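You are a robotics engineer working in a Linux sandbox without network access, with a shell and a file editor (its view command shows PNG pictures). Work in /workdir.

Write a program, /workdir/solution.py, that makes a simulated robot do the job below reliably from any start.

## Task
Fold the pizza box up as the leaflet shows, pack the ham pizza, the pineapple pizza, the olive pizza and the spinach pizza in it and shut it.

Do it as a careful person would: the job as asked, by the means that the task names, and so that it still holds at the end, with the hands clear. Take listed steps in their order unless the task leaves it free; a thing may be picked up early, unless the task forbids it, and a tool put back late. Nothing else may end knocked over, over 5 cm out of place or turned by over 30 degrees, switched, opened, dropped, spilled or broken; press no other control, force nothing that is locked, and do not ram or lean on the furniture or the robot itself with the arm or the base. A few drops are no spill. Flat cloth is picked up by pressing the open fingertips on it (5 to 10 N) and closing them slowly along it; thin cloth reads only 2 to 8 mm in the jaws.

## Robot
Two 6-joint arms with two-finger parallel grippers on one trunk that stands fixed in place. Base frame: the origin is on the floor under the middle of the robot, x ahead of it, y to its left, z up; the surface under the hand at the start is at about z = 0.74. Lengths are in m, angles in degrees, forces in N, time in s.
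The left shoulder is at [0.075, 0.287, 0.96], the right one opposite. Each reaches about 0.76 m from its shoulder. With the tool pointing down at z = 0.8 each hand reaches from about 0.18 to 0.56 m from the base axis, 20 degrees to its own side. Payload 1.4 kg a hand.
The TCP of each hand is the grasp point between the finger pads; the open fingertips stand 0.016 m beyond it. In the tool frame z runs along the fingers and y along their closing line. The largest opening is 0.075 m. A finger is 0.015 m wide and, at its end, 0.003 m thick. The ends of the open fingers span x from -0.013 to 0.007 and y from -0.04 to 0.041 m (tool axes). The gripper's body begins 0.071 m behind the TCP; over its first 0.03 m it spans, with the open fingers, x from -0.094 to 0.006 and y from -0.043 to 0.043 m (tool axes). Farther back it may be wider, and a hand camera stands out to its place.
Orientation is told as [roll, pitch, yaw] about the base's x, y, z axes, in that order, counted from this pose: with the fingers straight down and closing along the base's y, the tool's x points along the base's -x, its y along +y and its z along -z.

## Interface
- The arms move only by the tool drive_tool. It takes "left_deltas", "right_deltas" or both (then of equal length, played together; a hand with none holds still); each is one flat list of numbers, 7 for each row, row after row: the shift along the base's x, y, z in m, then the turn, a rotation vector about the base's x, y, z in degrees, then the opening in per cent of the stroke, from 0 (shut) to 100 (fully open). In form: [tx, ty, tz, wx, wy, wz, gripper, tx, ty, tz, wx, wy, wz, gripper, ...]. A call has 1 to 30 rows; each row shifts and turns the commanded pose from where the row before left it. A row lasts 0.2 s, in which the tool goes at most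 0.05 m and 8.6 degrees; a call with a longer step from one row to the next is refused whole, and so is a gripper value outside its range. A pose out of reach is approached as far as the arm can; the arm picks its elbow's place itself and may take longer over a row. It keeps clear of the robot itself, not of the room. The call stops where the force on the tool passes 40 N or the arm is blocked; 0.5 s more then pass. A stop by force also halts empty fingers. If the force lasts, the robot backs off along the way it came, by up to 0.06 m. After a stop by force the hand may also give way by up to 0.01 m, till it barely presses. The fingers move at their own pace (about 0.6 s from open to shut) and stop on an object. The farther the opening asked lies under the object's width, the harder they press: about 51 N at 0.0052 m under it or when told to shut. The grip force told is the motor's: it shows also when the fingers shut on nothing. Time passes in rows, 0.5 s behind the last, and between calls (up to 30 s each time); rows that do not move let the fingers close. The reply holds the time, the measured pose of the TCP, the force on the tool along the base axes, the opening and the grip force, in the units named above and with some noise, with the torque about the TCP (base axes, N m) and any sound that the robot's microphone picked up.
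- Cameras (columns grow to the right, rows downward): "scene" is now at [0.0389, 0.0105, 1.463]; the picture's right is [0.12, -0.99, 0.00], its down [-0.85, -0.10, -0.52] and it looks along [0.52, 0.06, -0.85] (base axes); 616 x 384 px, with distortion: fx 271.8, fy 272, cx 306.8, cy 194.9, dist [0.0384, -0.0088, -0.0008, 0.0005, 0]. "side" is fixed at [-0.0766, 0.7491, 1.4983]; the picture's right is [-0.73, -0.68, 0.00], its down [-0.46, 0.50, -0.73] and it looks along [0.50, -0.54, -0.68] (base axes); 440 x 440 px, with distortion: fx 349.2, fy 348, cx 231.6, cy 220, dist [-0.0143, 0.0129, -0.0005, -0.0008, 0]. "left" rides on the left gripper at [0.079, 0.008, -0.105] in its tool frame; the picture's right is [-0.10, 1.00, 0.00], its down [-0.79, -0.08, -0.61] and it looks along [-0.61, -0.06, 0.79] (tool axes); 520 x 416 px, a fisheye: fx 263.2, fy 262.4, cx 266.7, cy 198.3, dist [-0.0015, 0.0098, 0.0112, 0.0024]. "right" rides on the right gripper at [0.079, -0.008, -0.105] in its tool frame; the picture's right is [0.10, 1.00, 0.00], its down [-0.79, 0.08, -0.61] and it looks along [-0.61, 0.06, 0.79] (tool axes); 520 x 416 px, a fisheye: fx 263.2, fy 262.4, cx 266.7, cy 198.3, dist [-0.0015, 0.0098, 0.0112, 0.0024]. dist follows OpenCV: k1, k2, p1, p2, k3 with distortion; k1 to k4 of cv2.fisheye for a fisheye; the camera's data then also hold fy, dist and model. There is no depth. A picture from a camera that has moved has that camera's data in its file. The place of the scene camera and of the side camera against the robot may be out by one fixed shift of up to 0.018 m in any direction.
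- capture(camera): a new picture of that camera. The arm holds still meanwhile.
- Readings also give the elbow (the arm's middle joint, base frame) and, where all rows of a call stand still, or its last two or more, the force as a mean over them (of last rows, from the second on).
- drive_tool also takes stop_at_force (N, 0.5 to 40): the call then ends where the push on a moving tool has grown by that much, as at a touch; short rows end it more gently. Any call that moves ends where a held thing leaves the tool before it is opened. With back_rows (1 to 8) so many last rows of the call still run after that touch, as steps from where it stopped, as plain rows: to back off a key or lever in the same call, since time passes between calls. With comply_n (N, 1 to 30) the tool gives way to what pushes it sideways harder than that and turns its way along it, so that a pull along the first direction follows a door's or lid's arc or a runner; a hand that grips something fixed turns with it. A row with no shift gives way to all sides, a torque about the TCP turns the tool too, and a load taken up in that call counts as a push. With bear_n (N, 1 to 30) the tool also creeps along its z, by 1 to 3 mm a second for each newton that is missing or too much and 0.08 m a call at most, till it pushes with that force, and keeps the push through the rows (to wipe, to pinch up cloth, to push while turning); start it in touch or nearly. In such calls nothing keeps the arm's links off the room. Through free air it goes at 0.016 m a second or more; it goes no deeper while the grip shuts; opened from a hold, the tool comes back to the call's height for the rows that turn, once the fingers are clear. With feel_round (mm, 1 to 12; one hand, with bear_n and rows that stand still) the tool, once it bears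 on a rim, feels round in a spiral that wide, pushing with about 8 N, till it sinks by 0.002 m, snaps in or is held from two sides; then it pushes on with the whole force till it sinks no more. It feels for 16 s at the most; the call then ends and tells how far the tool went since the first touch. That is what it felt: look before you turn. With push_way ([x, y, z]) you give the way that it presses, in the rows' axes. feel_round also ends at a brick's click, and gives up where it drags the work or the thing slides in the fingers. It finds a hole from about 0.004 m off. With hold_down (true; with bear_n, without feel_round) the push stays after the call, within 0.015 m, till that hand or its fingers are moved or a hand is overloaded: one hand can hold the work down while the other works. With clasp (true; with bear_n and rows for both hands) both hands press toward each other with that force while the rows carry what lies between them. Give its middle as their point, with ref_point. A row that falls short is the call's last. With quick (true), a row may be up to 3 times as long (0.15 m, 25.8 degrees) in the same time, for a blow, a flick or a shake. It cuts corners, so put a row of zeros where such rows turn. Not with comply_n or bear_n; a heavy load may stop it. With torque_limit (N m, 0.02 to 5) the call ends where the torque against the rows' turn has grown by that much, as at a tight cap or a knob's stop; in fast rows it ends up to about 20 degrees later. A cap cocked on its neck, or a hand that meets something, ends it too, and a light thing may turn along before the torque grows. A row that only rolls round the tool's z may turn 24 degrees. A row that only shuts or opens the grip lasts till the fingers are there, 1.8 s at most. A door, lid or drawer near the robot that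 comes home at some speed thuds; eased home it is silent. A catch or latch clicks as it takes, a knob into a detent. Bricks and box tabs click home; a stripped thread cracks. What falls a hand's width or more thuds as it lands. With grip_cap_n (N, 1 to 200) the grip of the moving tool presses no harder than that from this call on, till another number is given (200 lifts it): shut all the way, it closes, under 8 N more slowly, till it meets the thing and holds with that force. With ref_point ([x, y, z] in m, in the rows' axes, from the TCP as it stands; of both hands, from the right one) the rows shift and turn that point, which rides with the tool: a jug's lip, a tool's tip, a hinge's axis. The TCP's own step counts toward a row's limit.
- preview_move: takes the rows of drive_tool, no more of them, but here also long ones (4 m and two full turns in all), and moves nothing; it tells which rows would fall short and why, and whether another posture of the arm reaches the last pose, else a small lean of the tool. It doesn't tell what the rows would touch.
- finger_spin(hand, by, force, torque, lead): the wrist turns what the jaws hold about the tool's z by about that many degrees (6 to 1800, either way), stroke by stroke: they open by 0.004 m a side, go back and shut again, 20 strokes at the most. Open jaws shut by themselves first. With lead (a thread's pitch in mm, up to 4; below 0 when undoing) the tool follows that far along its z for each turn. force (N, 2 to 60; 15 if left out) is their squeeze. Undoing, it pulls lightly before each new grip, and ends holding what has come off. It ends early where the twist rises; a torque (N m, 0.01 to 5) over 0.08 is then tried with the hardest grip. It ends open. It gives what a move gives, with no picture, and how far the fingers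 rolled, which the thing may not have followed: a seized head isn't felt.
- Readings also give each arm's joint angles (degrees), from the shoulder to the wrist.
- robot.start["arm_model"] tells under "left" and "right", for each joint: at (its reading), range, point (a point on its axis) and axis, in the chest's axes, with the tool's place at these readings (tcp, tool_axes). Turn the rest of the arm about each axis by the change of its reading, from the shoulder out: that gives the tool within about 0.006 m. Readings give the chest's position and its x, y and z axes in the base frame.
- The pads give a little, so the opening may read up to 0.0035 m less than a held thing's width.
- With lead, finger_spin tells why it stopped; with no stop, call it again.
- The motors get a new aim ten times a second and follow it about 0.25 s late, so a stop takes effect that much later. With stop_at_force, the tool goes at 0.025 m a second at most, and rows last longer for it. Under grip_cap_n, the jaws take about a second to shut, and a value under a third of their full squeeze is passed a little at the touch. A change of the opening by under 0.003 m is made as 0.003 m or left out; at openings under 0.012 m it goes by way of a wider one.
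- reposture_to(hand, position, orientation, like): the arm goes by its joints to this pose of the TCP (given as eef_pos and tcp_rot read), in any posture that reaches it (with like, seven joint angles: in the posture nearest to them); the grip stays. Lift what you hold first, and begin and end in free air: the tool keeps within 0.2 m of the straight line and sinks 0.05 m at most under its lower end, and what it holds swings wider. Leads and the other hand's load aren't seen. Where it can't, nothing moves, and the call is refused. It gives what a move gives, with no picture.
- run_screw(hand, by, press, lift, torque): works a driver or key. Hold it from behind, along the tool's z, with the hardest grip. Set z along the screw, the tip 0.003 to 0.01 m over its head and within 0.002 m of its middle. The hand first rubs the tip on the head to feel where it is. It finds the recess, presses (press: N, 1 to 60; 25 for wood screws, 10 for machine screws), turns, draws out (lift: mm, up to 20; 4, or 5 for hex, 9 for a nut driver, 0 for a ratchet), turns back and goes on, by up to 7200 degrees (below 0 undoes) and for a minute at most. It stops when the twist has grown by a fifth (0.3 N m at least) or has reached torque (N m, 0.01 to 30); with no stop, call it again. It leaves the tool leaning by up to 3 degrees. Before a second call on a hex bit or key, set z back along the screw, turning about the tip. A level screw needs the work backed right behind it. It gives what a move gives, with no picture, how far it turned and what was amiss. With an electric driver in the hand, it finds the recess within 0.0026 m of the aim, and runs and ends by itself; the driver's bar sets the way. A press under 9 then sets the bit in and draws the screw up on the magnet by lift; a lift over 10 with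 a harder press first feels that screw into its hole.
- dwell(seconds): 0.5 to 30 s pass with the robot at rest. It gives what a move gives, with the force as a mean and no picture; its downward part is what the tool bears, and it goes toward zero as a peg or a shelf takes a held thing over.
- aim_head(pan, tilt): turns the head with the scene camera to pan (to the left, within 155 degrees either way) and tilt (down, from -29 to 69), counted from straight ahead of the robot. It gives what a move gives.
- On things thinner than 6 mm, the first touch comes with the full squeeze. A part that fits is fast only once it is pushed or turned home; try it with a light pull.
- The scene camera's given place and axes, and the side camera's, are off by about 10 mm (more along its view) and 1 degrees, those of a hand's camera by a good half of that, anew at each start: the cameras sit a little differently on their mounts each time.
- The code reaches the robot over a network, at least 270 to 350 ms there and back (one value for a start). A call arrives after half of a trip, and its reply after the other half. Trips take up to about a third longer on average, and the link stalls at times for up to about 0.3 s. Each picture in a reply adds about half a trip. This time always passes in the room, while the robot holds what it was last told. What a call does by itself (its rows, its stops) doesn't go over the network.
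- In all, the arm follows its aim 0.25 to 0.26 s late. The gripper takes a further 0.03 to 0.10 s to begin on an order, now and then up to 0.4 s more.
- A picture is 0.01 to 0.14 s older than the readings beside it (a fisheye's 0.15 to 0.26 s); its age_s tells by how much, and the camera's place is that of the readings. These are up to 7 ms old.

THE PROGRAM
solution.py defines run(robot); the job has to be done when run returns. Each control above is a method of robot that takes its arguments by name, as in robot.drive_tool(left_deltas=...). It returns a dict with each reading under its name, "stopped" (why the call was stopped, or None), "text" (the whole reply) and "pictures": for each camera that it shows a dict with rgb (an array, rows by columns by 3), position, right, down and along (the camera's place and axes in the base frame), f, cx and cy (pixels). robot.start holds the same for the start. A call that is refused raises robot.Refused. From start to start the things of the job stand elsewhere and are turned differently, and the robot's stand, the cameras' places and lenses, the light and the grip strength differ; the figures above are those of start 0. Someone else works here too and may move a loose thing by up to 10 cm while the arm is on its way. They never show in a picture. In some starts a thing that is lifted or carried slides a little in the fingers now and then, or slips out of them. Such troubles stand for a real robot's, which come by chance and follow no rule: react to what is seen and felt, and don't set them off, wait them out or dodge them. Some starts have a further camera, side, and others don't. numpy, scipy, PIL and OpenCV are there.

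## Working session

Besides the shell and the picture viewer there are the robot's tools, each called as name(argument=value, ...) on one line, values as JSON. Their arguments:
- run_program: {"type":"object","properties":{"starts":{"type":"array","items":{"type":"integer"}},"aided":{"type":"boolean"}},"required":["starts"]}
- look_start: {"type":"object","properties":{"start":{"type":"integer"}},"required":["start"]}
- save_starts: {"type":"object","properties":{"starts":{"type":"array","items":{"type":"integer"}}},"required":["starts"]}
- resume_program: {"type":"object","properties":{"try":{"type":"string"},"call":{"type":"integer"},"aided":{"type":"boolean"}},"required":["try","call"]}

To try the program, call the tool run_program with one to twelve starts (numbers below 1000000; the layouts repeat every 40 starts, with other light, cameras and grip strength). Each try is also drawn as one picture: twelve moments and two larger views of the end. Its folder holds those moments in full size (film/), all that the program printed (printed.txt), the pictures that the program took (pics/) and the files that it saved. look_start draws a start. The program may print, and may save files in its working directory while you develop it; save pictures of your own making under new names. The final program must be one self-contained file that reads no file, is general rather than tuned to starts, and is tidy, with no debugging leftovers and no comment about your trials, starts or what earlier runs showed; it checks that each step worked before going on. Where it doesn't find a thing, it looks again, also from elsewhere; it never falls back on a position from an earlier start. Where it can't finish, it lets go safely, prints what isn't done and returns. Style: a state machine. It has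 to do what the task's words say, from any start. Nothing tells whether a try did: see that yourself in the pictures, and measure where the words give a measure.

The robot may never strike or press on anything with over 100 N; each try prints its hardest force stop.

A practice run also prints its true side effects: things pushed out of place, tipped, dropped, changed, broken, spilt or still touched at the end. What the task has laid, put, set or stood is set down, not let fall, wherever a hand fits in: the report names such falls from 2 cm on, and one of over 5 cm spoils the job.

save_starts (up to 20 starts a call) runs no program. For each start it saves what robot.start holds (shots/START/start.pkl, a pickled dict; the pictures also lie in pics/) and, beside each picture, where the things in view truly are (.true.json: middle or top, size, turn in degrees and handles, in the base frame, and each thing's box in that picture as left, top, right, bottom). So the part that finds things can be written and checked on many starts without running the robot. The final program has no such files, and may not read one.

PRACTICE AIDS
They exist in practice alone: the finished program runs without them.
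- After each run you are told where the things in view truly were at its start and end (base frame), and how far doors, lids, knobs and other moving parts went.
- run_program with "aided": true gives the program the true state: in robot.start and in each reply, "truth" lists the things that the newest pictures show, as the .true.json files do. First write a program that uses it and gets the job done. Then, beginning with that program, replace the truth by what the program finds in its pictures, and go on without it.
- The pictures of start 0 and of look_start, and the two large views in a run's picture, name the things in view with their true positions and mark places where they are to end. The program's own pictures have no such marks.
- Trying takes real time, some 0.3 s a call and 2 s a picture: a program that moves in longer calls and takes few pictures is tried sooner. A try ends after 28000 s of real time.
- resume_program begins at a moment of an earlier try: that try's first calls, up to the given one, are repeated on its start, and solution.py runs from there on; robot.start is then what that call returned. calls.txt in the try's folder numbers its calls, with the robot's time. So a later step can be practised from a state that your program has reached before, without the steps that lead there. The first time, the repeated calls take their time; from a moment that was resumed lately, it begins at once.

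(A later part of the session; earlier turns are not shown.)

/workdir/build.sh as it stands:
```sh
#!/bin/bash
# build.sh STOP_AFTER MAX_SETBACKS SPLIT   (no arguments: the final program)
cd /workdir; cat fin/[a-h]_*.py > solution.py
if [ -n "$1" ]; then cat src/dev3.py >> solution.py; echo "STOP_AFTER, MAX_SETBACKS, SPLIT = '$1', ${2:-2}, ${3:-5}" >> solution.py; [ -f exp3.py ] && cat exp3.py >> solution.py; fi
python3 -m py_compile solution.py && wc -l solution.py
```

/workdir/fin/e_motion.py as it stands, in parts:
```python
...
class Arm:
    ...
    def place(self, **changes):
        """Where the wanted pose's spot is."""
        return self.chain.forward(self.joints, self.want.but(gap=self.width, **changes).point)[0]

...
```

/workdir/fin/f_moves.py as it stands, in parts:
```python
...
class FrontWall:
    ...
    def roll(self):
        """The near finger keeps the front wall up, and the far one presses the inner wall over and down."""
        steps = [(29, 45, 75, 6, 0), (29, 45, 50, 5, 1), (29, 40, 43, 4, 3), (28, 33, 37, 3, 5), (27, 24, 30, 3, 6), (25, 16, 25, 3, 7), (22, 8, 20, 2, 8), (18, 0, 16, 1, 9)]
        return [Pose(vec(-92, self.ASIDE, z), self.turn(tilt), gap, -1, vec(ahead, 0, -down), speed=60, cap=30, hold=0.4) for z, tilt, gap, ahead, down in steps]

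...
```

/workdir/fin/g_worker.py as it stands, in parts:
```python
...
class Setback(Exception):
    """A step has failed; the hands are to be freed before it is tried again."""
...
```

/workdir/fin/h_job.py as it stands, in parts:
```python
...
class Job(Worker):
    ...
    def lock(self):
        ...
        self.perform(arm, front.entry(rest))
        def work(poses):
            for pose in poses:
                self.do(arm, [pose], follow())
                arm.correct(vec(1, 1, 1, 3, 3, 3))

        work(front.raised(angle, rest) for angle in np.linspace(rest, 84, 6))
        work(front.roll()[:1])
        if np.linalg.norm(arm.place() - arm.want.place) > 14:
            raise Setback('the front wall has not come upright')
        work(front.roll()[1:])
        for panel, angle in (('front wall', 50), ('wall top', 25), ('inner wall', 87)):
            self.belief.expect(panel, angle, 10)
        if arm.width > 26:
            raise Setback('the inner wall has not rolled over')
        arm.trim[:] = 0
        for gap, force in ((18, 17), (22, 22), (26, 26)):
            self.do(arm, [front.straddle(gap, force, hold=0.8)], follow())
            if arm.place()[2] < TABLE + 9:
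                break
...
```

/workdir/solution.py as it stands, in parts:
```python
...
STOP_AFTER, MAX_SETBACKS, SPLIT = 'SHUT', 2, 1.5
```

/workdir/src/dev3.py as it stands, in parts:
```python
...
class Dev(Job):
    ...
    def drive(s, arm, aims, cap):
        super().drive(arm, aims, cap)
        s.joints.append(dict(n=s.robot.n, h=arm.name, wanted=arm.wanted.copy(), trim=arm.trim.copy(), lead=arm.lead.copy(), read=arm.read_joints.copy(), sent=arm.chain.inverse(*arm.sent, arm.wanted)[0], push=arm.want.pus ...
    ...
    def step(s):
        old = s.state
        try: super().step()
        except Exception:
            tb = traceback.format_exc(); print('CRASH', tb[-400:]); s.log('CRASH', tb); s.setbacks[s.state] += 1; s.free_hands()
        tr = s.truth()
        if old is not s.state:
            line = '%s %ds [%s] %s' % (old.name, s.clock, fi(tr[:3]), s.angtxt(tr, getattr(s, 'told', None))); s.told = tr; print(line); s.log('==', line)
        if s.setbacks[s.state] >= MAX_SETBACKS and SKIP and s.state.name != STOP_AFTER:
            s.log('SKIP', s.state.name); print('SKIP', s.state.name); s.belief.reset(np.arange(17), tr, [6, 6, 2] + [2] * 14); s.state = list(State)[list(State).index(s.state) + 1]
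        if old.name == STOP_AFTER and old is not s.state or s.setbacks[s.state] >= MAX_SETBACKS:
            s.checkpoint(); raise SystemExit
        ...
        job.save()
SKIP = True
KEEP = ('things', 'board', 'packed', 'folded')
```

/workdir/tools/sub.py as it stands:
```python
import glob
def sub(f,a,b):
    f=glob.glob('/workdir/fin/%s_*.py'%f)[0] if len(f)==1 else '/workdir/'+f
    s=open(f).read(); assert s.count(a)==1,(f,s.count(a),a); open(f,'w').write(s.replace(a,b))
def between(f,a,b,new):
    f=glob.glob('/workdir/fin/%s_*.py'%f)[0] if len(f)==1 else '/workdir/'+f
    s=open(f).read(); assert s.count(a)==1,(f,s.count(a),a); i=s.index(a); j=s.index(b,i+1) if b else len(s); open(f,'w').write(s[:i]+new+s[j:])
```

```bash
cd /workdir; cat fin/a_base.py fin/b_box.py; cat tools/plan.py tools/fake.py
```

```text
"""Fold a pizza box from its flat blank, pack four pizzas in it and shut it.

Lengths are in mm, angles in degrees, forces in N. The box frame lies on the table under the middle
of the box's floor, with u toward the lid, v to the left and z up.
"""
import re
from collections import Counter
from copy import deepcopy
from dataclasses import dataclass, field, replace
from enum import Enum
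from itertools import groupby, product

import cv2
import numpy as np
from scipy.ndimage import gaussian_filter1d
from scipy.spatial.transform import Rotation

HANDS = ('left', 'right')
TABLE = 740.0
OPEN = 75.0
UP = np.array([0.0, 0.0, 1.0])
DOWN = np.diag([-1.0, 1.0, -1.0])
DEGREE = np.pi / 180


def sin(degrees):
    return np.sin(degrees * DEGREE)


def cos(degrees):
    return np.cos(degrees * DEGREE)


def vec(*parts):
    return np.array(parts, float)


def unit(vectors):
    return vectors / (np.linalg.norm(vectors, axis=-1, keepdims=True) + 1e-12)


def rotation(degrees):
    return cv2.Rodrigues(np.asarray(degrees, float) * DEGREE)[0]


def turned(matrices, vectors):
    return (matrices @ vectors[..., None])[..., 0]


def turn_of(matrices):
    """Rotation vectors, in degrees."""
    sine = (matrices - np.swapaxes(matrices, -1, -2))[..., (2, 0, 1), (1, 2, 0)] / 2
    angle = np.arctan2(np.linalg.norm(sine, axis=-1), (np.trace(matrices, axis1=-2, axis2=-1) - 1) / 2)
    return unit(sine) * angle[..., None] / DEGREE


def yaw(degrees):
    return rotation((0, 0, degrees))


def pitch(degrees):
    return rotation((0, degrees, 0))


def lean(toward, degrees):
    """The turn that tips the upright toward a level direction."""
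    return rotation(vec(-toward[1], toward[0], 0) * degrees)


def table_frame(x, y, heading):
    return vec(x, y, TABLE), yaw(heading)


# ---------------------------------------------------------------- the arms

JOINTS = [0, 1, 3, 4, 5, 6]
STIFFNESS = vec(80, 80, 80, 10, 10, 10) * 1000 * DEGREE ** 2
FRICTION = vec(0.15, 1.15, 0.87, 0.65, 0.7, 0.6)
SAG = vec(0, -0.05, -0.25, 0.05, 0, 0)


class Chain:
    """Kinematics of one arm, for one posture or for many at once."""

    def __init__(self, model, chest):
        self.rest = np.array(model['at'])[JOINTS]
        self.limits = np.array(model['range'], float)[JOINTS].T
        self.points = 1000 * (np.array(model['point'])[JOINTS] + chest)
        self.axes = unit(np.array(model['axis'])[JOINTS])
        self.spins = np.cross(np.eye(3), self.axes[:, None])
        self.tcp = 1000 * (np.array(model['tcp']) + chest)
        self.tool = Rotation.from_matrix(np.array(model['tool_axes']).T).as_matrix()

    def forward(self, joints, point=np.zeros(3)):
        """Place of a point of the tool, the tool's axes, and how both move with each joint."""
        angles = (joints - self.rest)[..., None, None]
        steps = np.eye(3) + sin(angles) * self.spins + (1 - cos(angles)) * (self.spins @ self.spins)
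        turn, shift = np.eye(3), np.zeros(3)
        points, axes = np.empty((2, *joints.shape, 3))
        for i in range(6):
            points[..., i, :], axes[..., i, :] = turn @ self.points[i] + shift, turn @ self.axes[i]
            turn = turn @ steps[..., i, :, :]
            shift = points[..., i, :] - turn @ self.points[i]
        tool = turn @ self.tool
        place = turn @ self.tcp + shift + turned(tool, point)
        rates = np.concatenate([np.cross(axes, place[..., None, :] - points) * DEGREE, axes], -1)
        return place, tool, np.swapaxes(rates, -1, -2)

    def inverse(self, place, tool, joints=None, point=np.zeros(3), limits=None):
        """Joint angles for a pose, found from a guess, and by how much they miss it."""
        if joints is None:
            way, sense = place - self.points[0], self.axes[0, 2]
            swing = sense * np.arctan2(way[..., 1], way[..., 0]) / DEGREE
            roll = (swing + sense * np.arctan2(tool[..., 0, 1], tool[..., 1, 1]) / DEGREE + 180) % 360 - 180
            joints = np.stack(np.broadcast_arrays(swing, 30.0, 90.0, 60.0, 90.0, roll), -1)
        weight = vec(1, 1, 1, 1.75, 1.75, 1.75)
        for _ in range(16):
            at, axes, rates = self.forward(joints, point)
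            error = np.concatenate([place - at, turn_of(tool @ np.swapaxes(axes, -1, -2))], -1) * weight
            if np.abs(error).max() < 0.05:
                break
            rates = np.swapaxes(rates * weight[:, None], -1, -2)
            step = np.linalg.solve(rates @ np.swapaxes(rates, -1, -2) + 0.01 * np.eye(6), rates @ error[..., None])[..., 0]
            joints = joints + step / np.maximum(np.abs(step).max(-1, keepdims=True) / 20, 1)
            if limits is not None:
                joints = np.clip(joints, *limits)
        return joints, np.linalg.norm(error, axis=-1)


# ---------------------------------------------------------------- the box

CARD = 3.0


def both_sides(name, parent, outline):
    mirrored = [(u, -v) for u, v in outline]
    return {'left ' + name: (parent.format('left'), outline), 'right ' + name: (parent.format('right'), mirrored)}


# Each panel of the blank: the panel that it hangs on, and its outline, beginning with its hinge.
PANELS = {
    'floor': (None, [(-89, -94), (-89, 94), (89, 94), (89, -94)]),
    **both_sides('side', 'floor', [(-86, 94), (86, 94), (86, 142), (-86, 142)]),
    **both_sides('front ear', '{} side', [(-86, 140), (-86, 97), (-146, 97), (-146, 131), (-126, 140)]),
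    **both_sides('back ear', '{} side', [(86, 140), (86, 97), (141, 97), (141, 131), (121, 140)]),
    'front wall': ('floor', [(-89, -95), (-89, 95), (-137, 95), (-137, -95)]),
    'wall top': ('front wall', [(-137, -91.5), (-137, 91.5), (-144.5, 91.5), (-144.5, -91.5)]),
    'inner wall': ('wall top', [(-144.5, -91), (-144.5, 91), (-191, 88), (-191, -88)]),
    'back wall': ('floor', [(89, -94.5), (89, 94.5), (137, 94.5), (137, -94.5)]),
    'lid': ('back wall', [(137, -90.5), (137, 90.5), (305, 90.5), (305, -90.5)]),
    **both_sides('wing', 'lid', [(297, 90.5), (143, 90.5), (152, 107), (168, 120), (186, 130), (283, 130)]),
    'flap': ('lid', [(305, -86.5), (305, 86.5), (345.5, 74), (345.5, -74)]),
}
NAMES = list(PANELS)
SLOTS = [((-82.7, 35), (-82.7, 68)), ((-82.7, -35), (-82.7, -68))]
CUT, INSIDE, OUTSIDE, SLOT = range(4)


class Blank:
    """The panels as a hinged body, with the edges, creases and slots that pictures show of it."""

    def __init__(self):
        self.outlines = [np.array([(u, v, 0) for u, v in outline], float) for _, outline in PANELS.values()]
        self.parents = [NAMES.index(parent) if parent else 0 for parent, _ in PANELS.values()]
        self.outward = []
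        for corners in self.outlines:
            normals = unit(np.cross(np.roll(corners, -1, 0) - corners, UP))
            self.outward.append(normals * np.sign(normals[0] @ (corners[0] - corners.mean(0))))
        self.carries = np.eye(len(NAMES), dtype=bool)
        for k in range(1, len(NAMES)):
            self.carries[k] |= self.carries[self.parents[k]]
        marks = [(0, SLOT, vec(*a, 0), vec(*b, 0), vec(1, 0, 0)) for a, b in SLOTS]
        for k, corners in enumerate(self.outlines[1:], 1):
            creases = (OUTSIDE,) if NAMES[k] == 'wall top' else (INSIDE, OUTSIDE)
            for i, (a, b) in enumerate(zip(corners, np.roll(corners, -1, 0))):
                pieces = round(np.linalg.norm(b - a) / 28)
                kinds = creases if i == 0 else () if self.bears_hinge(k, (a + b) / 2) else (CUT,)
                cuts = np.linspace(a, b, pieces + 1)
                marks += [(k, kind, *ends, self.outward[k][i]) for kind in kinds for ends in zip(cuts, cuts[1:])]
        self.panel, self.kind, starts, ends, self.across = map(np.array, zip(*marks))
        self.points = np.linspace(0.92 * starts + 0.08 * ends, 0.08 * starts + 0.92 * ends, 8, axis=1)

    def bears_hinge(self, k, point):
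        return any(abs((point - self.outlines[j][0]) @ self.outward[j][0]) < 0.5
                   for j in range(1, len(NAMES)) if self.parents[j] == k)

    def pose(self, origin, axes, folds):
        """Turn and shift that take each panel from the blank to its place, and the hinges' points and axes."""
        turns, shifts, pivots, hinges = [axes], [origin + UP * CARD / 2], [], []
        for k in range(1, len(NAMES)):
            turn, shift = turns[self.parents[k]], shifts[self.parents[k]]
            hinge = np.cross(UP, self.outward[k][0])
            pivots.append(turn @ self.outlines[k][0] + shift)
            hinges.append(turn @ hinge)
            turns.append(turn @ rotation(hinge * folds[k - 1]))
            shifts.append(pivots[-1] - turns[-1] @ self.outlines[k][0])
        return np.array(turns), np.array(shifts), np.array(pivots), np.array(hinges)

    def crossings(self, turns, shifts, eye, points):
        """For each panel, the share of the way from the eye to each point at which it is met, or infinity."""
        shares = []
        for turn, shift, corners, normals in zip(turns, shifts, self.outlines, self.outward):
            start, way = (eye - shift) @ turn, (points - eye) @ turn
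            share = -start[2] / (way[..., 2] + 1e-9)
            inside = ((start + share[..., None] * way) @ normals.T < (corners * normals).sum(1) + 0.5).all(-1)
            shares.append(np.where(inside & (share > 0), share, np.inf))
        return np.array(shares)

    def marks(self, turns, shifts, eye):
        """Points along each mark, the way across it, whether the eye sees them, and how the mark looks."""
        turn, above = turns[self.panel], turns[np.array(self.parents)[self.panel], :, 2]
        points = np.einsum('mij,mkj->mki', turn, self.points) + shifts[self.panel, None]
        face, across, to_eye = turn[:, :, 2], np.einsum('mij,mj->mi', turn, self.across), eye - points.mean(1)
        bend = (face * above).sum(1)
        corner = (face + above) / np.maximum(1 + bend, 0.6)[:, None]
        near_face = face * (np.sign((face * to_eye).sum(1)) * ((across * to_eye).sum(1) < 0))[:, None]
        kind = self.kind[:, None]
        points += CARD / 2 * np.select([kind == CUT, kind == INSIDE, kind == OUTSIDE], [near_face, corner, -corner], 0.5 * face)[:, None]
        shares = self.crossings(turns, shifts, eye, points)
        own = np.nonzero(self.kind == CUT)[0]
        shares[self.panel[own], own] = np.inf
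        seen = shares.min(0) > 0.998
        seen[(self.kind == OUTSIDE) & (bend > 0.8) & (face[:, 2] > 0.5)] = False
        alone = np.isinf(self.crossings(turns, shifts, eye, points.mean(1) + 6 * across).min(0))
        on_wood = (self.kind == CUT) & alone & (np.abs(face[:, 2]) > 0.7)
        faint = (self.kind == INSIDE) & (bend > 0.9)
        return points, across, seen, on_wood, faint


BLANK = Blank()
from vis import *
import time
LAY=pickle.load(open('tmp/layouts.pkl','rb'))
class P(Job):
    def carry(s,placing,grip):
        s.belief.state[BOX]=placing; s.txt+=' >%d,%d,%d'%tuple(placing)
    def arrange(s,ways,later=(),name=''):
        w=Job.arrange(s,ways,later); s.txt+=' %s%d:%d'%(name,[w is x for x in ways].index(True),s.room(w.needs())[0]); return w
def make(s,k=0):
    st=pickle.load(open(f'shots/{s}/start.pkl','rb')); j=P(types.SimpleNamespace(start=st)); j.txt=''; l=LAY[s]
    j.belief.state[BOX]=l['box']; lf=l['leaflet'] if l['sure'] else vec(560,380,0)
    for h in HANDS: j.belief.state[OFFSET[h]]=k*vec(0,-.65,.8,-1,0,0)
    import vis
    vis.find_board=lambda p:(l["board"],1); vis.find_leaflet=lambda p:(lf,1)
    j.place_things(Picture('scene',st['pictures']['scene'])); return j
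def sim(s,k):
    j=make(s,k); E=lambda n,a:j.belief.expect(n,a,1)
    j.arrange(side_walls(LEFT),name='ls'); E('left side',88)
    j.arrange(side_walls(RIGHT),[[Ear(x,BACK)] for x in (LEFT,RIGHT)],'rs'); E('right side',88)
    ears=[Ear(RIGHT,BACK),Ear(LEFT,BACK),Ear(RIGHT,FRONT),Ear(LEFT,FRONT)]; steps=[[e] for e in ears]+[inner_walls(),hooks()]
    for i,e in enumerate(ears): j.arrange([e],steps[i+1:i+3],''.join(w[0] for w in e.panel.split())); E(e.panel,90)
    j.arrange(inner_walls(),[hooks(),[FrontWall()]],'iw'); E('inner wall',90); j.arrange(hooks(),[[FrontWall()]],'hk'); E('front wall',33)
    j.arrange([FrontWall()],name='fw'); E('front wall',89); E('wall top',88)
    steps=[wings(LEFT),wings(RIGHT),lid_flaps()]
    for i,f in enumerate(steps): j.arrange(f,steps[i+1:],['lw','rw','fl'][i]); E(f[0].panel,88)
    j.arrange([BackWall()],[slots(*SLOT_PLACES[0]),slots(*SLOT_PLACES[-1])],'bw'); E('back wall',39)
    for p in SLOT_PLACES: j.arrange(slots(*p),[slots(*SLOT_PLACES[-1])],'p')
    j.arrange([Lid(x,39,0) for x in (-12,-25)],name='lid')
    print(s,LAY[s]['box'].round(),j.txt,flush=True)
if __name__=='__main__':
    for s in map(int,sys.argv[2:]): t=time.time(); sim(s,float(sys.argv[1])); print('   %.0fs'%(time.time()-t))
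"""Kinematic smoke test: perfect tracking, looks stubbed."""
from plan import *
class Fake:
    class Refused(Exception): pass
    def __init__(s,st):
        s.start=st; s.ch={h:Chain(st['arm_model'][h],np.array(st['chest position'])) for h in HANDS}; s.r={k:v for k,v in st.items()}; s.r['stopped']=None; s.r['left_moment']=[0,0,0]; s.r['text']='heard: click'; s.t=0; s.n=0
        s.cmd={h:[1000*np.array(st[h+'_eef_pos']),Rotation.from_euler('xyz',st[h+'_tcp_rot'],degrees=True).as_matrix()@DOWN] for h in HANDS}; s.q={h:np.array(st[h+'_joint angles'])[JOINTS] for h in HANDS}; s.worst=0
    def drive_tool(s,grip_cap_n=200,**k):
        for h in HANDS:
            if h+'_deltas' not in k: continue
            rows=np.reshape(k[h+'_deltas'],(-1,7)); assert 0<len(rows)<=30; s.t+=0.2*len(rows)+0.9; s.n+=1
            for r in rows:
                assert np.linalg.norm(r[:3])<=0.05 and np.linalg.norm(r[3:6])<=8.6 and 0<=r[6]<=100
                s.cmd[h]=[s.cmd[h][0]+1000*r[:3],rotation(r[3:6])@s.cmd[h][1]]; s.q[h],m=s.ch[h].inverse(*s.cmd[h],s.q[h],limits=s.ch[h].limits); s.worst=max(s.worst,m)
            a=s.job.arms[h]; q=s.q[h] if not a.want.push.any() else a.wanted; p,R,_=s.ch[h].forward(q); q7=np.zeros(7); q7[JOINTS]=q
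            s.r.update({h+'_eef_pos':p/1000,h+'_tcp_rot':Rotation.from_matrix(R@DOWN).as_euler('xyz',degrees=True),h+'_joint angles':q7,h+'_width':a.want.gap/1000})
        return s.r
    def aim_head(s,**k): return s.r
    def dwell(s,**k): return s.r
    def capture(s,camera): s.t+=0.6; return s.r
class J(Job):
    def study(s,picture,panel=None,angles=(),moved=4):
        if panel and len(angles)>2: s.belief.expect(panel,min(max(angles)-(25 if max(angles)<85 else 8),90),1)
        if panel=='lid' and len(angles)>5: s.belief.expect('lid',90,1)
        if panel=='front wall' and s.state.name=='LOCK' and len(angles)==1: s.belief.expect(panel,33,1)
        if panel=='front wall' and s.state.name=='FRONT_WALL' and len(angles)>2: s.belief.expect(panel,min(s.belief[panel],33),1)
        return Fit(0,0,0,np.full(15,5.),np.full(15,5.))
    def spot_pizzas(s,picture,middle,reach):
        o,A=s.belief.frame()
        if reach==100: return [(o+A@vec(*p,3)) for p in SLOT_PLACES[:len(s.packed)+1]]
        return [(s.board[0]+s.board[1]@vec(*p,10)) for p in [(45,45),(-45,45),(45,-45),(-45,-45)][len(s.packed):]]
    def picture(s,arm=None,view=None,frame=None):
        if view: s.travel(arm,view,frame)
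        return Picture('scene',s.robot.start['pictures']['scene'])
    def level(s,flap): return 2.4
    def step(s):
        old=s.state; Job.step(s); print(old.name,'%ds'%s.robot.t,s.robot.n,'miss %.1f'%s.robot.worst,s.belief.state[:3].round()); s.robot.worst=0
for s in map(int,sys.argv[1:]):
    import vis; l=LAY[s]; vis.find_box=lambda p,b:(l['box'],1); vis.find_board=lambda p:(l['board'],1); vis.find_leaflet=lambda p:(l['leaflet'] if l['sure'] else vec(560,380,0),1)
    Belief.sight_fingertips=lambda *a:True
    r=Fake(pickle.load(open(f'shots/{s}/start.pkl','rb'))); j=r.job=J(r); j.run()
```

```bash
cd /workdir; ./build.sh SHUT 3 1.5; time python3 tools/plan.py 0 0 2 18 37 & (cd /workdir; time python3 tools/fake.py 5); wait
```

```text
1817 solution.py
0 [373. 142.  -2.]  ls1:18 rs1:10 >340,200,-30 rbe0:16 lbe0:11 >440,140,0 rfe0:20 lfe0:22 >440,120,10 iw1:16 hk0:17 fw0:20 >220,120,10 lw1:22 rw0:14 fl2:14 >340,120,10 bw0:22 p0:51 p0:20 p0:42 p0:33 lid1:31
SURVEY 26s 8 miss 0.0 [323. 174.  -9.]
SIDES 128s 58 miss 0.0 [323. 174.  -9.]
SECOND_HAND 160s 70 miss 0.1 [340. 200. -30.]
EARS 423s 153 miss 0.1 [440. 140.   0.]
INNER_WALL 493s 186 miss 0.1 [440. 120.  10.]
FRONT_WALL 532s 203 miss 0.0 [440. 120.  10.]
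LOCK 598s 231 miss 0.1 [440. 120.  10.]
LID_EDGES 780s 313 miss 0.1 [220. 120.  10.]
BACK_WALL 840s 333 miss 0.0 [320. 100.  10.]
PACK 943s 382 miss 0.0 [320. 100.  10.]
SHUT 990s 394 miss 0.1 [320. 100.  10.]
The box is folded, packed and shut.
   13s
2 [351.  68.   4.]  ls1:15 >340,140,-20 rs2:21 rbe0:17 lbe0:22 >440,140,0 rfe0:20 lfe0:22 >440,80,20 iw1:20 hk0:21 fw0:17 >240,140,20 lw1:21 rw0:13 fl2:15 >340,140,20 bw0:22 p0:51 p0:34 p0:51 p0:51 lid1:26
   17s
18 [393.  75.  -2.]  ls3:16 rs0:13 >300,80,0 rbe0:21 >300,20,20 lbe0:26 >460,40,-10 rfe0:18 lfe0:13 >440,60,10 iw1:13 hk0:20 fw0:20 >160,100,0 lw1:20 rw0:14 fl2:15 >320,60,0 bw0:28 p0:51 p1:24 p0:51 p1:24 >320,20,30 lid0:27
   10s
37 [376.  83.  -9.]  ls1:19 rs0:16 >320,100,-10 rbe0:25 >320,40,20 lbe0:33 >460,60,-10 rfe0:21 lfe0:23 >440,80,10 iw1:15 hk0:19 fw0:20 >180,100,0 lw2:20 rw0:14 fl2:14 >320,80,0 bw0:25 p0:51 p1:24 p0:51 p1:24 lid1:16
   9s
real	0m21.577s
user	0m20.849s
sys	0m0.604s

real	0m50.794s
user	0m48.647s
sys	0m1.801s
```

```bash
cd /workdir; cat fin/c_vision.py; cat fin/d_scene.py
```

```text
# ---------------------------------------------------------------- pictures

PLATFORM = (165.0, 880.0)
FINGERTIPS = np.array([(6, -39.5, 16), (6, 39.5, 16)], float)
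FINGER_SHADE = np.array([(-0.06, -0.03), (0.04, -0.05), (0.6, 0.6), (0.79, 0.75), (0.79, 2), (-0.6, 2), (-0.6, 0.92), (-0.06, 0.92)])


class Picture:
    """One picture with its lens, its light and its hue, which tells card from wood."""

    def __init__(self, name, data, arm=None):
        self.name, self.rgb = name, np.asarray(data['rgb'])
        self.fisheye, self.lens = data['model'] == 'fisheye', np.array(data['dist'], float)
        self.matrix = np.array([(data['f'], 0, data['cx']), (0, data['fy'], data['cy']), (0, 0, 1)], float)
        self.eye = 1000 * np.array(data['position'])
        self.axes = Rotation.from_matrix(np.array([data['right'], data['down'], data['along']]).T).as_matrix()
        self.arm, self.joints = arm, arm and arm.read_joints
        tcp, tool = arm.chain.forward(self.joints)[:2] if arm else (np.zeros(3), np.eye(3))
        self.mount = (self.eye - tcp) @ tool, tool.T @ self.axes
        self.colour = np.log(cv2.GaussianBlur(self.rgb.astype(np.float32), (0, 0), 0.7) + 4)
        self.light, self.hue = self.colour.mean(2), self.colour @ np.float32([1, -1.35, 0.35])
        self.warmth = self.colour[..., 0] - self.colour[..., 2]
        self.clear = np.ones(self.light.shape, np.float32)

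    def project(self, points):
        x, y, z = np.moveaxis((points - self.eye) @ self.axes, -1, 0)
        k = self.lens
        if self.fisheye:
            off = np.hypot(x, y) + 1e-9
            angle = np.minimum(np.arctan2(off, z), 1.6)
            scale = angle * np.polyval([*k[3::-1], 1], angle ** 2) / off
            flat = np.stack([x * scale, y * scale], -1)
        else:
            a, b = x / np.maximum(z, 1), y / np.maximum(z, 1)
            square = np.minimum(a * a + b * b, 3)
            scale = np.polyval([k[4], k[1], k[0], 1], square) + 2 * k[2] * b + 2 * k[3] * a
            flat = np.stack([a * scale + k[3] * square, b * scale + k[2] * square], -1)
        return flat * self.matrix.diagonal()[:2] + self.matrix[:2, 2]

    def rates(self, points):
        """How far points move in the picture for each mm along x, y and z."""
        return np.swapaxes(self.project(points[:, None] + np.eye(3)) - self.project(points)[:, None], 1, 2)

    @staticmethod
    def sample(layer, pixels):
        flat = pixels.reshape(len(pixels), -1, 2).astype(np.float32)
        return cv2.remap(layer, flat, None, cv2.INTER_LINEAR).reshape(pixels.shape[:-1] + layer.shape[2:])

    def shade_fingers(self, tips):
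        along = tips[1] - tips[0]
        down = vec(-along[1], along[0])
        self.clear[:] = 1
        for tip, outward in zip(tips, (-along, along)):
            cv2.fillPoly(self.clear, [np.int32(tip + FINGER_SHADE @ [outward, down])], 0)

    def lines(self, pixels, normals, weights, scale, on_wood, faint, reach):
        """Offsets and strengths of the four best lines that run beside each mark."""
        steps = np.arange(-reach - 5, reach + 5.1, 0.5)
        grid = pixels[:, :, None] + steps[:, None] * normals[:, None, None]
        weights = weights[:, :, None] / weights.sum(1)[:, None, None]
        light, hue, clear = ((self.sample(layer, grid) * weights).sum(1) for layer in (self.light, self.hue, self.clear))

        def slope(profile, width, order):
            return gaussian_filter1d(profile, 2 * width, order=order) * (2 * width) ** order

        sharp = np.maximum(np.abs(slope(light, 1, 1)) / 0.07, slope(light, 1.2, 2) / 0.04)
        soft = np.where(scale[:, None] > 0.8, slope(light, 2.2, 2), slope(light, 1.3, 2)) / 0.011
        wood = np.maximum(slope(hue, 1.5, 1), 0) / 0.01 + 0.6 * np.minimum(sharp, 1)
        response = np.select([faint[:, None], on_wood[:, None]], [soft, wood], sharp)
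        usable = cv2.erode(np.uint8(clear > 0.99), np.ones((1, 11), np.uint8))[:, 10:-10] > 0
        before, here, after = response[:, 9:-11], response[:, 10:-10], response[:, 11:-9]
        peaks = np.where(usable & (here > before) & (here >= after), np.maximum(here, 0), 0)
        places = steps[10:-10] + 0.25 * (before - after) / np.minimum(before - 2 * here + after, -1e-6)
        strength = peaks ** 3 / (1 + peaks ** 3) / (1 + faint[:, None] * (peaks / 5.5) ** 6)
        best = np.argsort(-strength)[:, :4]
        return np.take_along_axis(places, best, 1), np.take_along_axis(strength, best, 1), strength.sum(1) / (2 * reach)


def fingertip(pictures, guess):
    """The top of the finger near a pixel, or None: it is what stays dark while the scene behind it changes."""
    corner = np.int32(guess) - 32
    patch = np.mean(np.sort([picture.rgb[corner[1]:corner[1] + 64, corner[0]:corner[0] + 64, 0] for picture in pictures], 0)[-3:], 0)
    patch = cv2.resize(cv2.GaussianBlur(patch, (0, 0), 0.7), None, fx=4, fy=4, interpolation=cv2.INTER_CUBIC)
    dark, bright = np.percentile(patch, [2, 40])
    disc = cv2.getStructuringElement(cv2.MORPH_ELLIPSE, (13, 13))
    labels = cv2.connectedComponents(cv2.morphologyEx(np.uint8(patch < (dark + bright) / 2), cv2.MORPH_OPEN, disc))[1]
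    rows, columns = np.nonzero(labels == np.bincount(labels[-1], minlength=2)[1:].argmax() + 1)
    if dark > 0.7 * bright or len(rows) == 0 or np.ptp(columns[rows < rows[0] + 12]) > 40:
        return None
    return corner + vec(columns[rows < rows[0] + 12].mean() + 0.5, rows[0]) / 4 - 0.5


def match(rows, offsets, strengths, noise, weights, mean, spread):
    """Beam search for the choice of lines that agrees best with one state; gives its score, mean and spread."""
    scores, means, spreads = np.zeros(1), mean[None], spread[None]
    for i in np.argsort(-strengths[:, 0] * weights):
        gain = spreads @ rows[i]
        variance = gain @ rows[i] + noise[i] ** 2
        misses = offsets[i] - (means @ rows[i])[:, None]
        odds = strengths[i] * np.exp(-0.5 * misses ** 2 / variance[:, None]) / np.sqrt(2 * np.pi * variance[:, None])
        gains = np.log(np.c_[odds + 1e-9, np.full(len(odds), 0.4)])
        settled = variance < 3 * noise[i] ** 2
        gains[settled[:, None] & (gains < gains.max(1, keepdims=True))] = -np.inf
        totals = (scores[:, None] + weights[i] * gains).ravel()
        keep = np.argsort(-totals)[:60]
        keep = keep[totals[keep] > totals[keep[0]] - 12]
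        old, line = np.divmod(keep, gains.shape[1])
        share = (line < odds.shape[1]) / variance[old]
        scores = totals[keep]
        means = means[old] + gain[old] * (share * misses[old, np.minimum(line, odds.shape[1] - 1)])[:, None]
        spreads = spreads[old] - share[:, None, None] * gain[old, :, None] * gain[old, None, :]
    return scores[0], means[0], spreads[0]


# ---------------------------------------------------------------- what is known

BOX, FOLDS, SHAKE = np.arange(3), np.arange(3, 17), np.arange(17, 23)
MOUNT = {'scene': np.arange(23, 29), 'left': np.arange(29, 35), 'right': np.arange(35, 41)}
OFFSET = {'left': np.arange(41, 47), 'right': np.arange(47, 53)}
ANY_ANGLE = range(-18, 105, 8)
DOUBT = vec(30, 30, 5, *[1] * 14, 1.5, 1.5, 1.5, 0.4, 0.4, 0.4, 15, 15, 18, 1.2, 1.2, 1.2,
            *[5, 5, 7, 0.7, 0.7, 0.7] * 2, *[1, 1.5, 2, 2.5, 2, 2] * 2)


def fold_of(panel):
    return FOLDS[NAMES.index(panel) - 1]


@dataclass
class Fit:
    score: float
    state: np.ndarray
    spread: np.ndarray
    found: np.ndarray
    sought: np.ndarray

    def tally(self, panel):
        """The marks found and sought on a panel and on those that hang on it."""
        carried = BLANK.carries[:, NAMES.index(panel)]
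        return self.found[carried].sum(), self.sought[carried].sum()

    def share(self, panel='floor'):
        found, sought = self.tally(panel)
        return found / max(sought, 2.0)

    def merit(self, panel):
        found, sought = self.tally(panel)
        return self.score - 3 * (sought - found) + 30 * self.share(panel)


class Belief:
    """Kalman filter over the box's place and folds, the cameras' mounts and the offsets of the joints."""

    def __init__(self):
        self.state, self.spread = np.zeros(len(DOUBT)), np.diag(DOUBT ** 2)

    def __getitem__(self, panel):
        return self.state[fold_of(panel)]

    def frame(self, state=None):
        return table_frame(*(self.state if state is None else state)[BOX])

    def reset(self, entries, values, doubt):
        self.state[entries] = values
        self.spread[entries], self.spread[:, entries] = 0, 0
        self.spread[entries, entries] = np.square(doubt)

    def expect(self, panel, angle, doubt):
        self.reset([fold_of(panel)], angle, doubt)

    def loosen(self, entries, doubt):
        self.spread[entries, entries] += np.square(doubt)

    def place(self, picture, state=None):
        """Put the camera where the state has it; gives, for each entry, the turn and shift of the view."""
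        state = self.state if state is None else state
        turns, shifts = np.zeros((len(state), 3)), np.zeros((len(state), 3))
        mount, tcp, tool = MOUNT[picture.name], np.zeros(3), np.eye(3)
        if picture.arm:
            offset = OFFSET[picture.name]
            tcp, tool, rates = picture.arm.chain.forward(picture.joints + state[offset])
            tcp, tool = tcp + state[SHAKE[:3]], rotation(state[SHAKE[3:]]) @ tool
            turns[offset], turns[SHAKE[3:]] = rates[3:].T * DEGREE, np.eye(3) * DEGREE
            shifts[offset], shifts[SHAKE[:3]] = rates[:3].T, np.eye(3)
            shifts -= np.cross(turns, tcp)
        picture.eye = tcp + tool @ (picture.mount[0] + state[mount[:3]])
        picture.axes = tool @ rotation(state[mount[3:]]) @ picture.mount[1]
        turns[mount[3:]] = tool.T * DEGREE
        shifts[mount] = np.r_[tool.T, -np.cross(turns[mount[3:]], picture.eye)]
        picture.tips = tcp + FINGERTIPS @ tool.T
        return -turns, -shifts

    def correct(self, rows, misses, noise):
        gain = np.linalg.solve(rows @ self.spread @ rows.T + noise ** 2 * np.eye(len(rows)), rows @ self.spread).T
        self.state = self.state + gain @ misses
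        self.spread = self.spread - gain @ rows @ self.spread

    def sight_fingertips(self, pictures):
        """Learn how a hand's camera sits from where its pictures show the open fingertips."""
        picture, mount = pictures[0], MOUNT[pictures[0].name]
        self.place(picture)
        guesses = picture.project(picture.tips)
        seen = [fingertip(pictures, guess) for guess in guesses]
        if any(tip is None for tip in seen) or np.linalg.norm(np.diff(seen - guesses, axis=0)) > 30:
            return False
        turns, shifts = self.place(picture)
        rows = np.zeros((2, 2, len(self.state)))
        for row, tip, rates in zip(rows, picture.tips, picture.rates(picture.tips)):
            row[:, mount] = rates @ (shifts[mount] + np.cross(turns[mount], tip)).T
        self.correct(rows.reshape(4, -1), np.ravel(seen - guesses), 0.7)
        return True

    def measure(self, picture, state, reach):
        """The marks that a state puts in view: how they move with the state, and the lines beside them."""
        turns, shifts = self.place(picture, state)
        origin, axes = self.frame(state)
        panel_turns, panel_shifts, pivots, hinges = BLANK.pose(origin, axes, state[FOLDS])
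        turns[BOX[2]], turns[FOLDS] = UP * DEGREE, hinges * DEGREE
        shifts[BOX], shifts[FOLDS] = [(1, 0, 0), (0, 1, 0), np.cross(origin, UP) * DEGREE], np.cross(pivots, hinges) * DEGREE
        points, across, seen, on_wood, faint = BLANK.marks(panel_turns, panel_shifts, picture.eye)
        if picture.arm:
            picture.shade_fingers(picture.project(picture.tips))
        pixels = picture.project(points)
        rise = (PLATFORM[1] - points[..., 2]) / (picture.eye[2] - points[..., 2])
        seen &= (picture.sample(picture.clear, pixels) > 0.99) & (points[..., 0] + np.clip(rise, 0, 1) * (picture.eye[0] - points[..., 0]) > PLATFORM[0])
        along = pixels[:, -1] - pixels[:, 0]
        length = np.linalg.norm(along, axis=1) * seen.mean(1)
        use = (seen.sum(1) >= 4) & (length > 4)
        if use.sum() < 6:
            return None
        points, pixels, seen, length, along, panel = points[use], pixels[use], seen[use], length[use], unit(along[use]), BLANK.panel[use]
        middles = (points * seen[..., None]).sum(1) / seen.sum(1)[:, None]
        normals = along[:, ::-1] * (1, -1)
        pulls = np.einsum('mi,mij->mj', normals, picture.rates(middles))
        outward = np.where((pulls * across[use]).sum(1) < 0, -1, 1)[:, None]
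        normals, pulls = normals * outward, pulls * outward
        rows = pulls @ shifts.T + np.cross(middles, pulls) @ turns.T
        rows[:, FOLDS] *= BLANK.carries[panel, 1:]
        scale = np.linalg.norm(pulls, axis=1)
        offsets, strengths, clutter = picture.lines(pixels, normals, seen, scale, on_wood[use], faint[use], reach)
        apart = picture.project(middles) - picture.project(middles)[:, None]
        twins = (np.abs((apart * normals[:, None]).sum(2)) < 3) & (np.abs((apart * along[:, None]).sum(2)) < 0.6 * length[:, None]) & (np.abs(along @ along.T) > 0.9)
        weights = np.minimum(length / 14, 1) / np.maximum(twins.sum(1), 1)
        return panel, rows, offsets, strengths, np.hypot(0.5, 0.8 * scale), weights, clutter

    def fit(self, picture):
        """Take up the state that explains a picture best; gives the score and the marks found and sought."""
        state, reach = self.state, 8
        marks = self.measure(picture, state, reach)
        if marks:
            reach = int(np.clip(2.2 * np.sqrt(np.percentile(((marks[1] @ self.spread) * marks[1]).sum(1), 90)), 8, 36))
        for reach in ([reach] if reach < 12 else [reach, 8]) + [8]:
            marks = self.measure(picture, state, reach)
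            if not marks:
                return 0.0, np.zeros(len(NAMES)), np.zeros(len(NAMES))
            panel, rows, offsets, strengths, noise, weights, clutter = marks
            odds = strengths / (0.3 * clutter[:, None] + 0.04)
            score, change, spread = match(rows, offsets, odds, noise, weights, self.state - state, self.spread)
            state = state + change
        self.state, self.spread = state, (spread + spread.T) / 2
        self.reset(SHAKE, 0, DOUBT[SHAKE])
        hits = (strengths * (np.abs(offsets - (rows @ change)[:, None]) < 2 * noise[:, None])).max(1)
        return score, *(np.bincount(panel, each, len(NAMES)) for each in (weights * np.minimum(hits / 0.3, 1), weights))

    def explain(self, pictures, guesses):
        """What would follow from pictures if some panels stood near certain angles."""
        trial = deepcopy(self)
        for panel, angle in guesses.items():
            trial.loosen(FOLDS[BLANK.carries[1:, NAMES.index(panel)]], 5)
            trial.expect(panel, angle, 5)
        score, found, sought = map(sum, zip(*map(trial.fit, pictures)))
        return Fit(score, trial.state, trial.spread, found, sought)

    def interpret(self, pictures, panel, angles):
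        """The best fit among some angles for a panel; another panel that is not seen in its place is sought too."""
        def best(panel, angles, known):
            return max((self.explain(pictures, {**known, panel: angle}) for angle in angles), key=lambda fit: fit.merit(panel))

        fit = best(panel, angles, {}) if panel else self.explain(pictures, {})
        excess = {name: np.dot(fit.tally(name), (-2, 1)) for name in NAMES[1:]}
        stray = max(excess, key=excess.get)
        if stray != panel and excess[stray] > 2.5 and fit.share() > 0.5:
            other = best(stray, ANY_ANGLE, {panel: fit.state[fold_of(panel)]} if panel else {})
            if other.share(stray) > 0.8 and other.share() > fit.share():
                return other
        return fit


# ---------------------------------------------------------------- things on the table

BOARD, BOARD_TOP = 190.0, 10.0
PIZZA_RADIUS, PIZZA_TOP, SAUCE_RADIUS, SAUCE_TOP = 26.0, 18.0, 20.5, 13.0
LEAFLET = (193.0, 420.0, 265.0)
LEAFLET_SLOPE = 0.55


class Plan:
    """A layer of a picture seen from straight above, on a level plane."""

    def __init__(self, picture, layer, low, high, height, cell):
        self.low, self.cell = np.array(low, float), cell
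        xs, ys = (np.arange(a, b, cell) for a, b in zip(low, high))
        pixels = picture.project(np.stack(np.meshgrid(xs, ys, TABLE + height, indexing='ij'), -1)[:, :, 0])
        self.values = np.where(picture.sample(picture.clear, pixels) > 0.99, picture.sample(layer, pixels), np.nan)

    def beside(self, offset):
        """The plan's values at that offset from each cell."""
        shift = np.float32([(1, 0, offset[1] / self.cell), (0, 1, offset[0] / self.cell)])
        return cv2.warpAffine(self.values, shift, self.values.shape[::-1], None, cv2.WARP_INVERSE_MAP | cv2.INTER_LINEAR, 0, np.nan)

    def peak(self, scores):
        """The place of the highest score, and that score."""
        cell = np.unravel_index(scores.argmax(), scores.shape)
        near = np.argwhere(scores > scores[cell] - 0.03)
        near = near[np.abs(near - cell).max(1) < 4]
        return self.low + self.cell * near.mean(0), scores[cell]

    def outline(self, edges, contrast, headings):
        """Where an outline lies whose inside is higher by the contrast: x, y, heading and a score up to 1."""
        best = vec(0, 0, 0), -1.0
        for heading in headings:
            turn, scores = yaw(heading), 0
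            for point, inward in edges:
                step = self.beside(turn @ (point + 7 * inward)) - self.beside(turn @ (point - 7 * inward))
                scores = scores + np.nan_to_num(np.clip(step / contrast, -1, 1))
            place, score = self.peak(scores / len(edges))
            if score > best[1]:
                best = vec(*place, heading), score
        return best


def edges_along(*corners):
    """Points along a line of corners that runs counter-clockwise, each with the way inward."""
    edges = []
    for a, b in zip(corners, corners[1:]):
        a, b = vec(*a, 0), vec(*b, 0)
        count = max(round(np.linalg.norm(b - a) / 24), 1)
        edges += [(a + (b - a) * (k + 0.5) / count, unit(np.cross(UP, b - a))) for k in range(count)]
    return edges


def find_box(picture, belief):
    """Where the silhouette of the box, as it is folded now, stands out from the wood."""
    origin, axes = belief.frame()
    mask = np.zeros((500, 500), np.uint8)
    for outline, turn, shift in zip(BLANK.outlines, *BLANK.pose(origin, axes, belief.state[FOLDS])[:2]):
        rays = outline @ turn.T + shift - picture.eye
        shadow = (picture.eye - rays * (picture.eye[2] - TABLE - CARD) / rays[:, 2:] - origin) @ axes
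        cv2.fillConvexPoly(mask, np.int32(shadow[:, :2] / 2 + 200.5), 1)
    mask = cv2.morphologyEx(mask, cv2.MORPH_CLOSE, np.ones((5, 5), np.uint8))
    contour = max(cv2.findContours(mask, cv2.RETR_EXTERNAL, cv2.CHAIN_APPROX_SIMPLE)[0], key=len)
    corners = 2.0 * (cv2.approxPolyDP(contour, 2.5, True)[::-1, 0] - 200)
    plan = Plan(picture, -picture.hue, (50, -350), (950, 650), CARD, 5)
    return plan.outline(edges_along(*corners, corners[0]), 0.04, range(-60, 61, 3))


def find_board(picture):
    plan = Plan(picture, picture.hue, (100, -550), (800, 300), BOARD_TOP, 4)
    return plan.outline(edges_along(*BOARD / 2 * vec((-1, -1), (1, -1), (1, 1), (-1, 1), (-1, -1))), 0.08, range(-45, 45, 3))


def find_leaflet(picture):
    """The leaflet is told by the right front corner of its white foot."""
    plan = Plan(picture, -picture.warmth, (250, 50), (950, 800), 2, 5)
    return plan.outline(edges_along((0, 220), (0, 0), (LEAFLET[0] - 20, 0)), 0.35, range(-30, 41, 3))


def find_pizzas(picture, low, high, base):
    """Pizzas that lie at a height, told by their dark rings of sauce: places and scores, the best first."""
    green, warmth = (Plan(picture, layer, low, high, base + SAUCE_TOP, 1.5) for layer in (picture.colour[..., 1], picture.warmth))
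    scores, bearings = 0, range(0, 360, 12)
    for bearing in bearings:
        way = vec(cos(bearing), sin(bearing))
        ring = (green.beside(way * (SAUCE_RADIUS + 3.5)) + green.beside(way * (SAUCE_RADIUS - 4.5))) / 2 - green.beside(way * SAUCE_RADIUS)
        scores = scores + np.nan_to_num(np.clip(ring / 0.2, -0.5, 1) * (warmth.beside(way * SAUCE_RADIUS) > 0.7)) / len(bearings)
    found = []
    for _ in range(6):
        place, score = green.peak(scores)
        found.append((place, score))
        cv2.circle(scores, np.int32((place - low) / green.cell)[::-1], int(1.6 * PIZZA_RADIUS / green.cell), -1, -1)
    return found
```

```bash
cd /workdir; cat > tmp/ed.py <<'EOF'
import sys; sys.path.insert(0,'tools')
from sub import *
sub('h',"""        if np.linalg.norm(arm.place() - arm.want.place) > 14:
            raise Setback('the front wall has not come upright')
        work(front.roll()[1:])
""","""        if arm.place()[2] < arm.want.place[2] - 8 or np.linalg.norm(arm.place() - arm.want.place) > 16:
            raise Setback('the front wall has not come upright')
        try:
            work(front.roll()[1:])
        except Setback:
            if arm.width > 22:
                raise
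            self.drive(helper, [helper.last_aim], helper.want.cap)
""")
sub('src/dev3.py',"""        if old.name == STOP_AFTER and old is not s.state or s.setbacks[s.state] >= MAX_SETBACKS:""",
"""        if old.name == STOP_AFTER and old is not s.state or s.setbacks[s.state] >= MAX_SETBACKS or s.clock > CLOCK_CAP:""")
sub('src/dev3.py',"SKIP = True\n","SKIP, CLOCK_CAP = True, 2300\n")
EOF
python3 tmp/ed.py; grep -n "CLOCK_CAP" src/dev3.py; ./build.sh SHUT 3 1.5; cat tools/show.sh
```

```text
102:        if old.name == STOP_AFTER and old is not s.state or s.setbacks[s.state] >= MAX_SETBACKS or s.clock > CLOCK_CAP:
115:SKIP, CLOCK_CAP = True, 2300
1822 solution.py
#!/bin/bash
# show.sh RUN FROM TO [go]
awk -v a=$2 -v b=$3 '$1>=a && $1<=b' /workdir/runs/$1/dev.txt | if [ -z "$4" ]; then grep -v " go "; else cat; fi | sed 's/SEE [0-9]*/SEE/; s/ [0-9.]*s$//; s/  */ /g; s/(the readings.*//; s/the force on the tool passed its limit at//' | cut -c1-120
```

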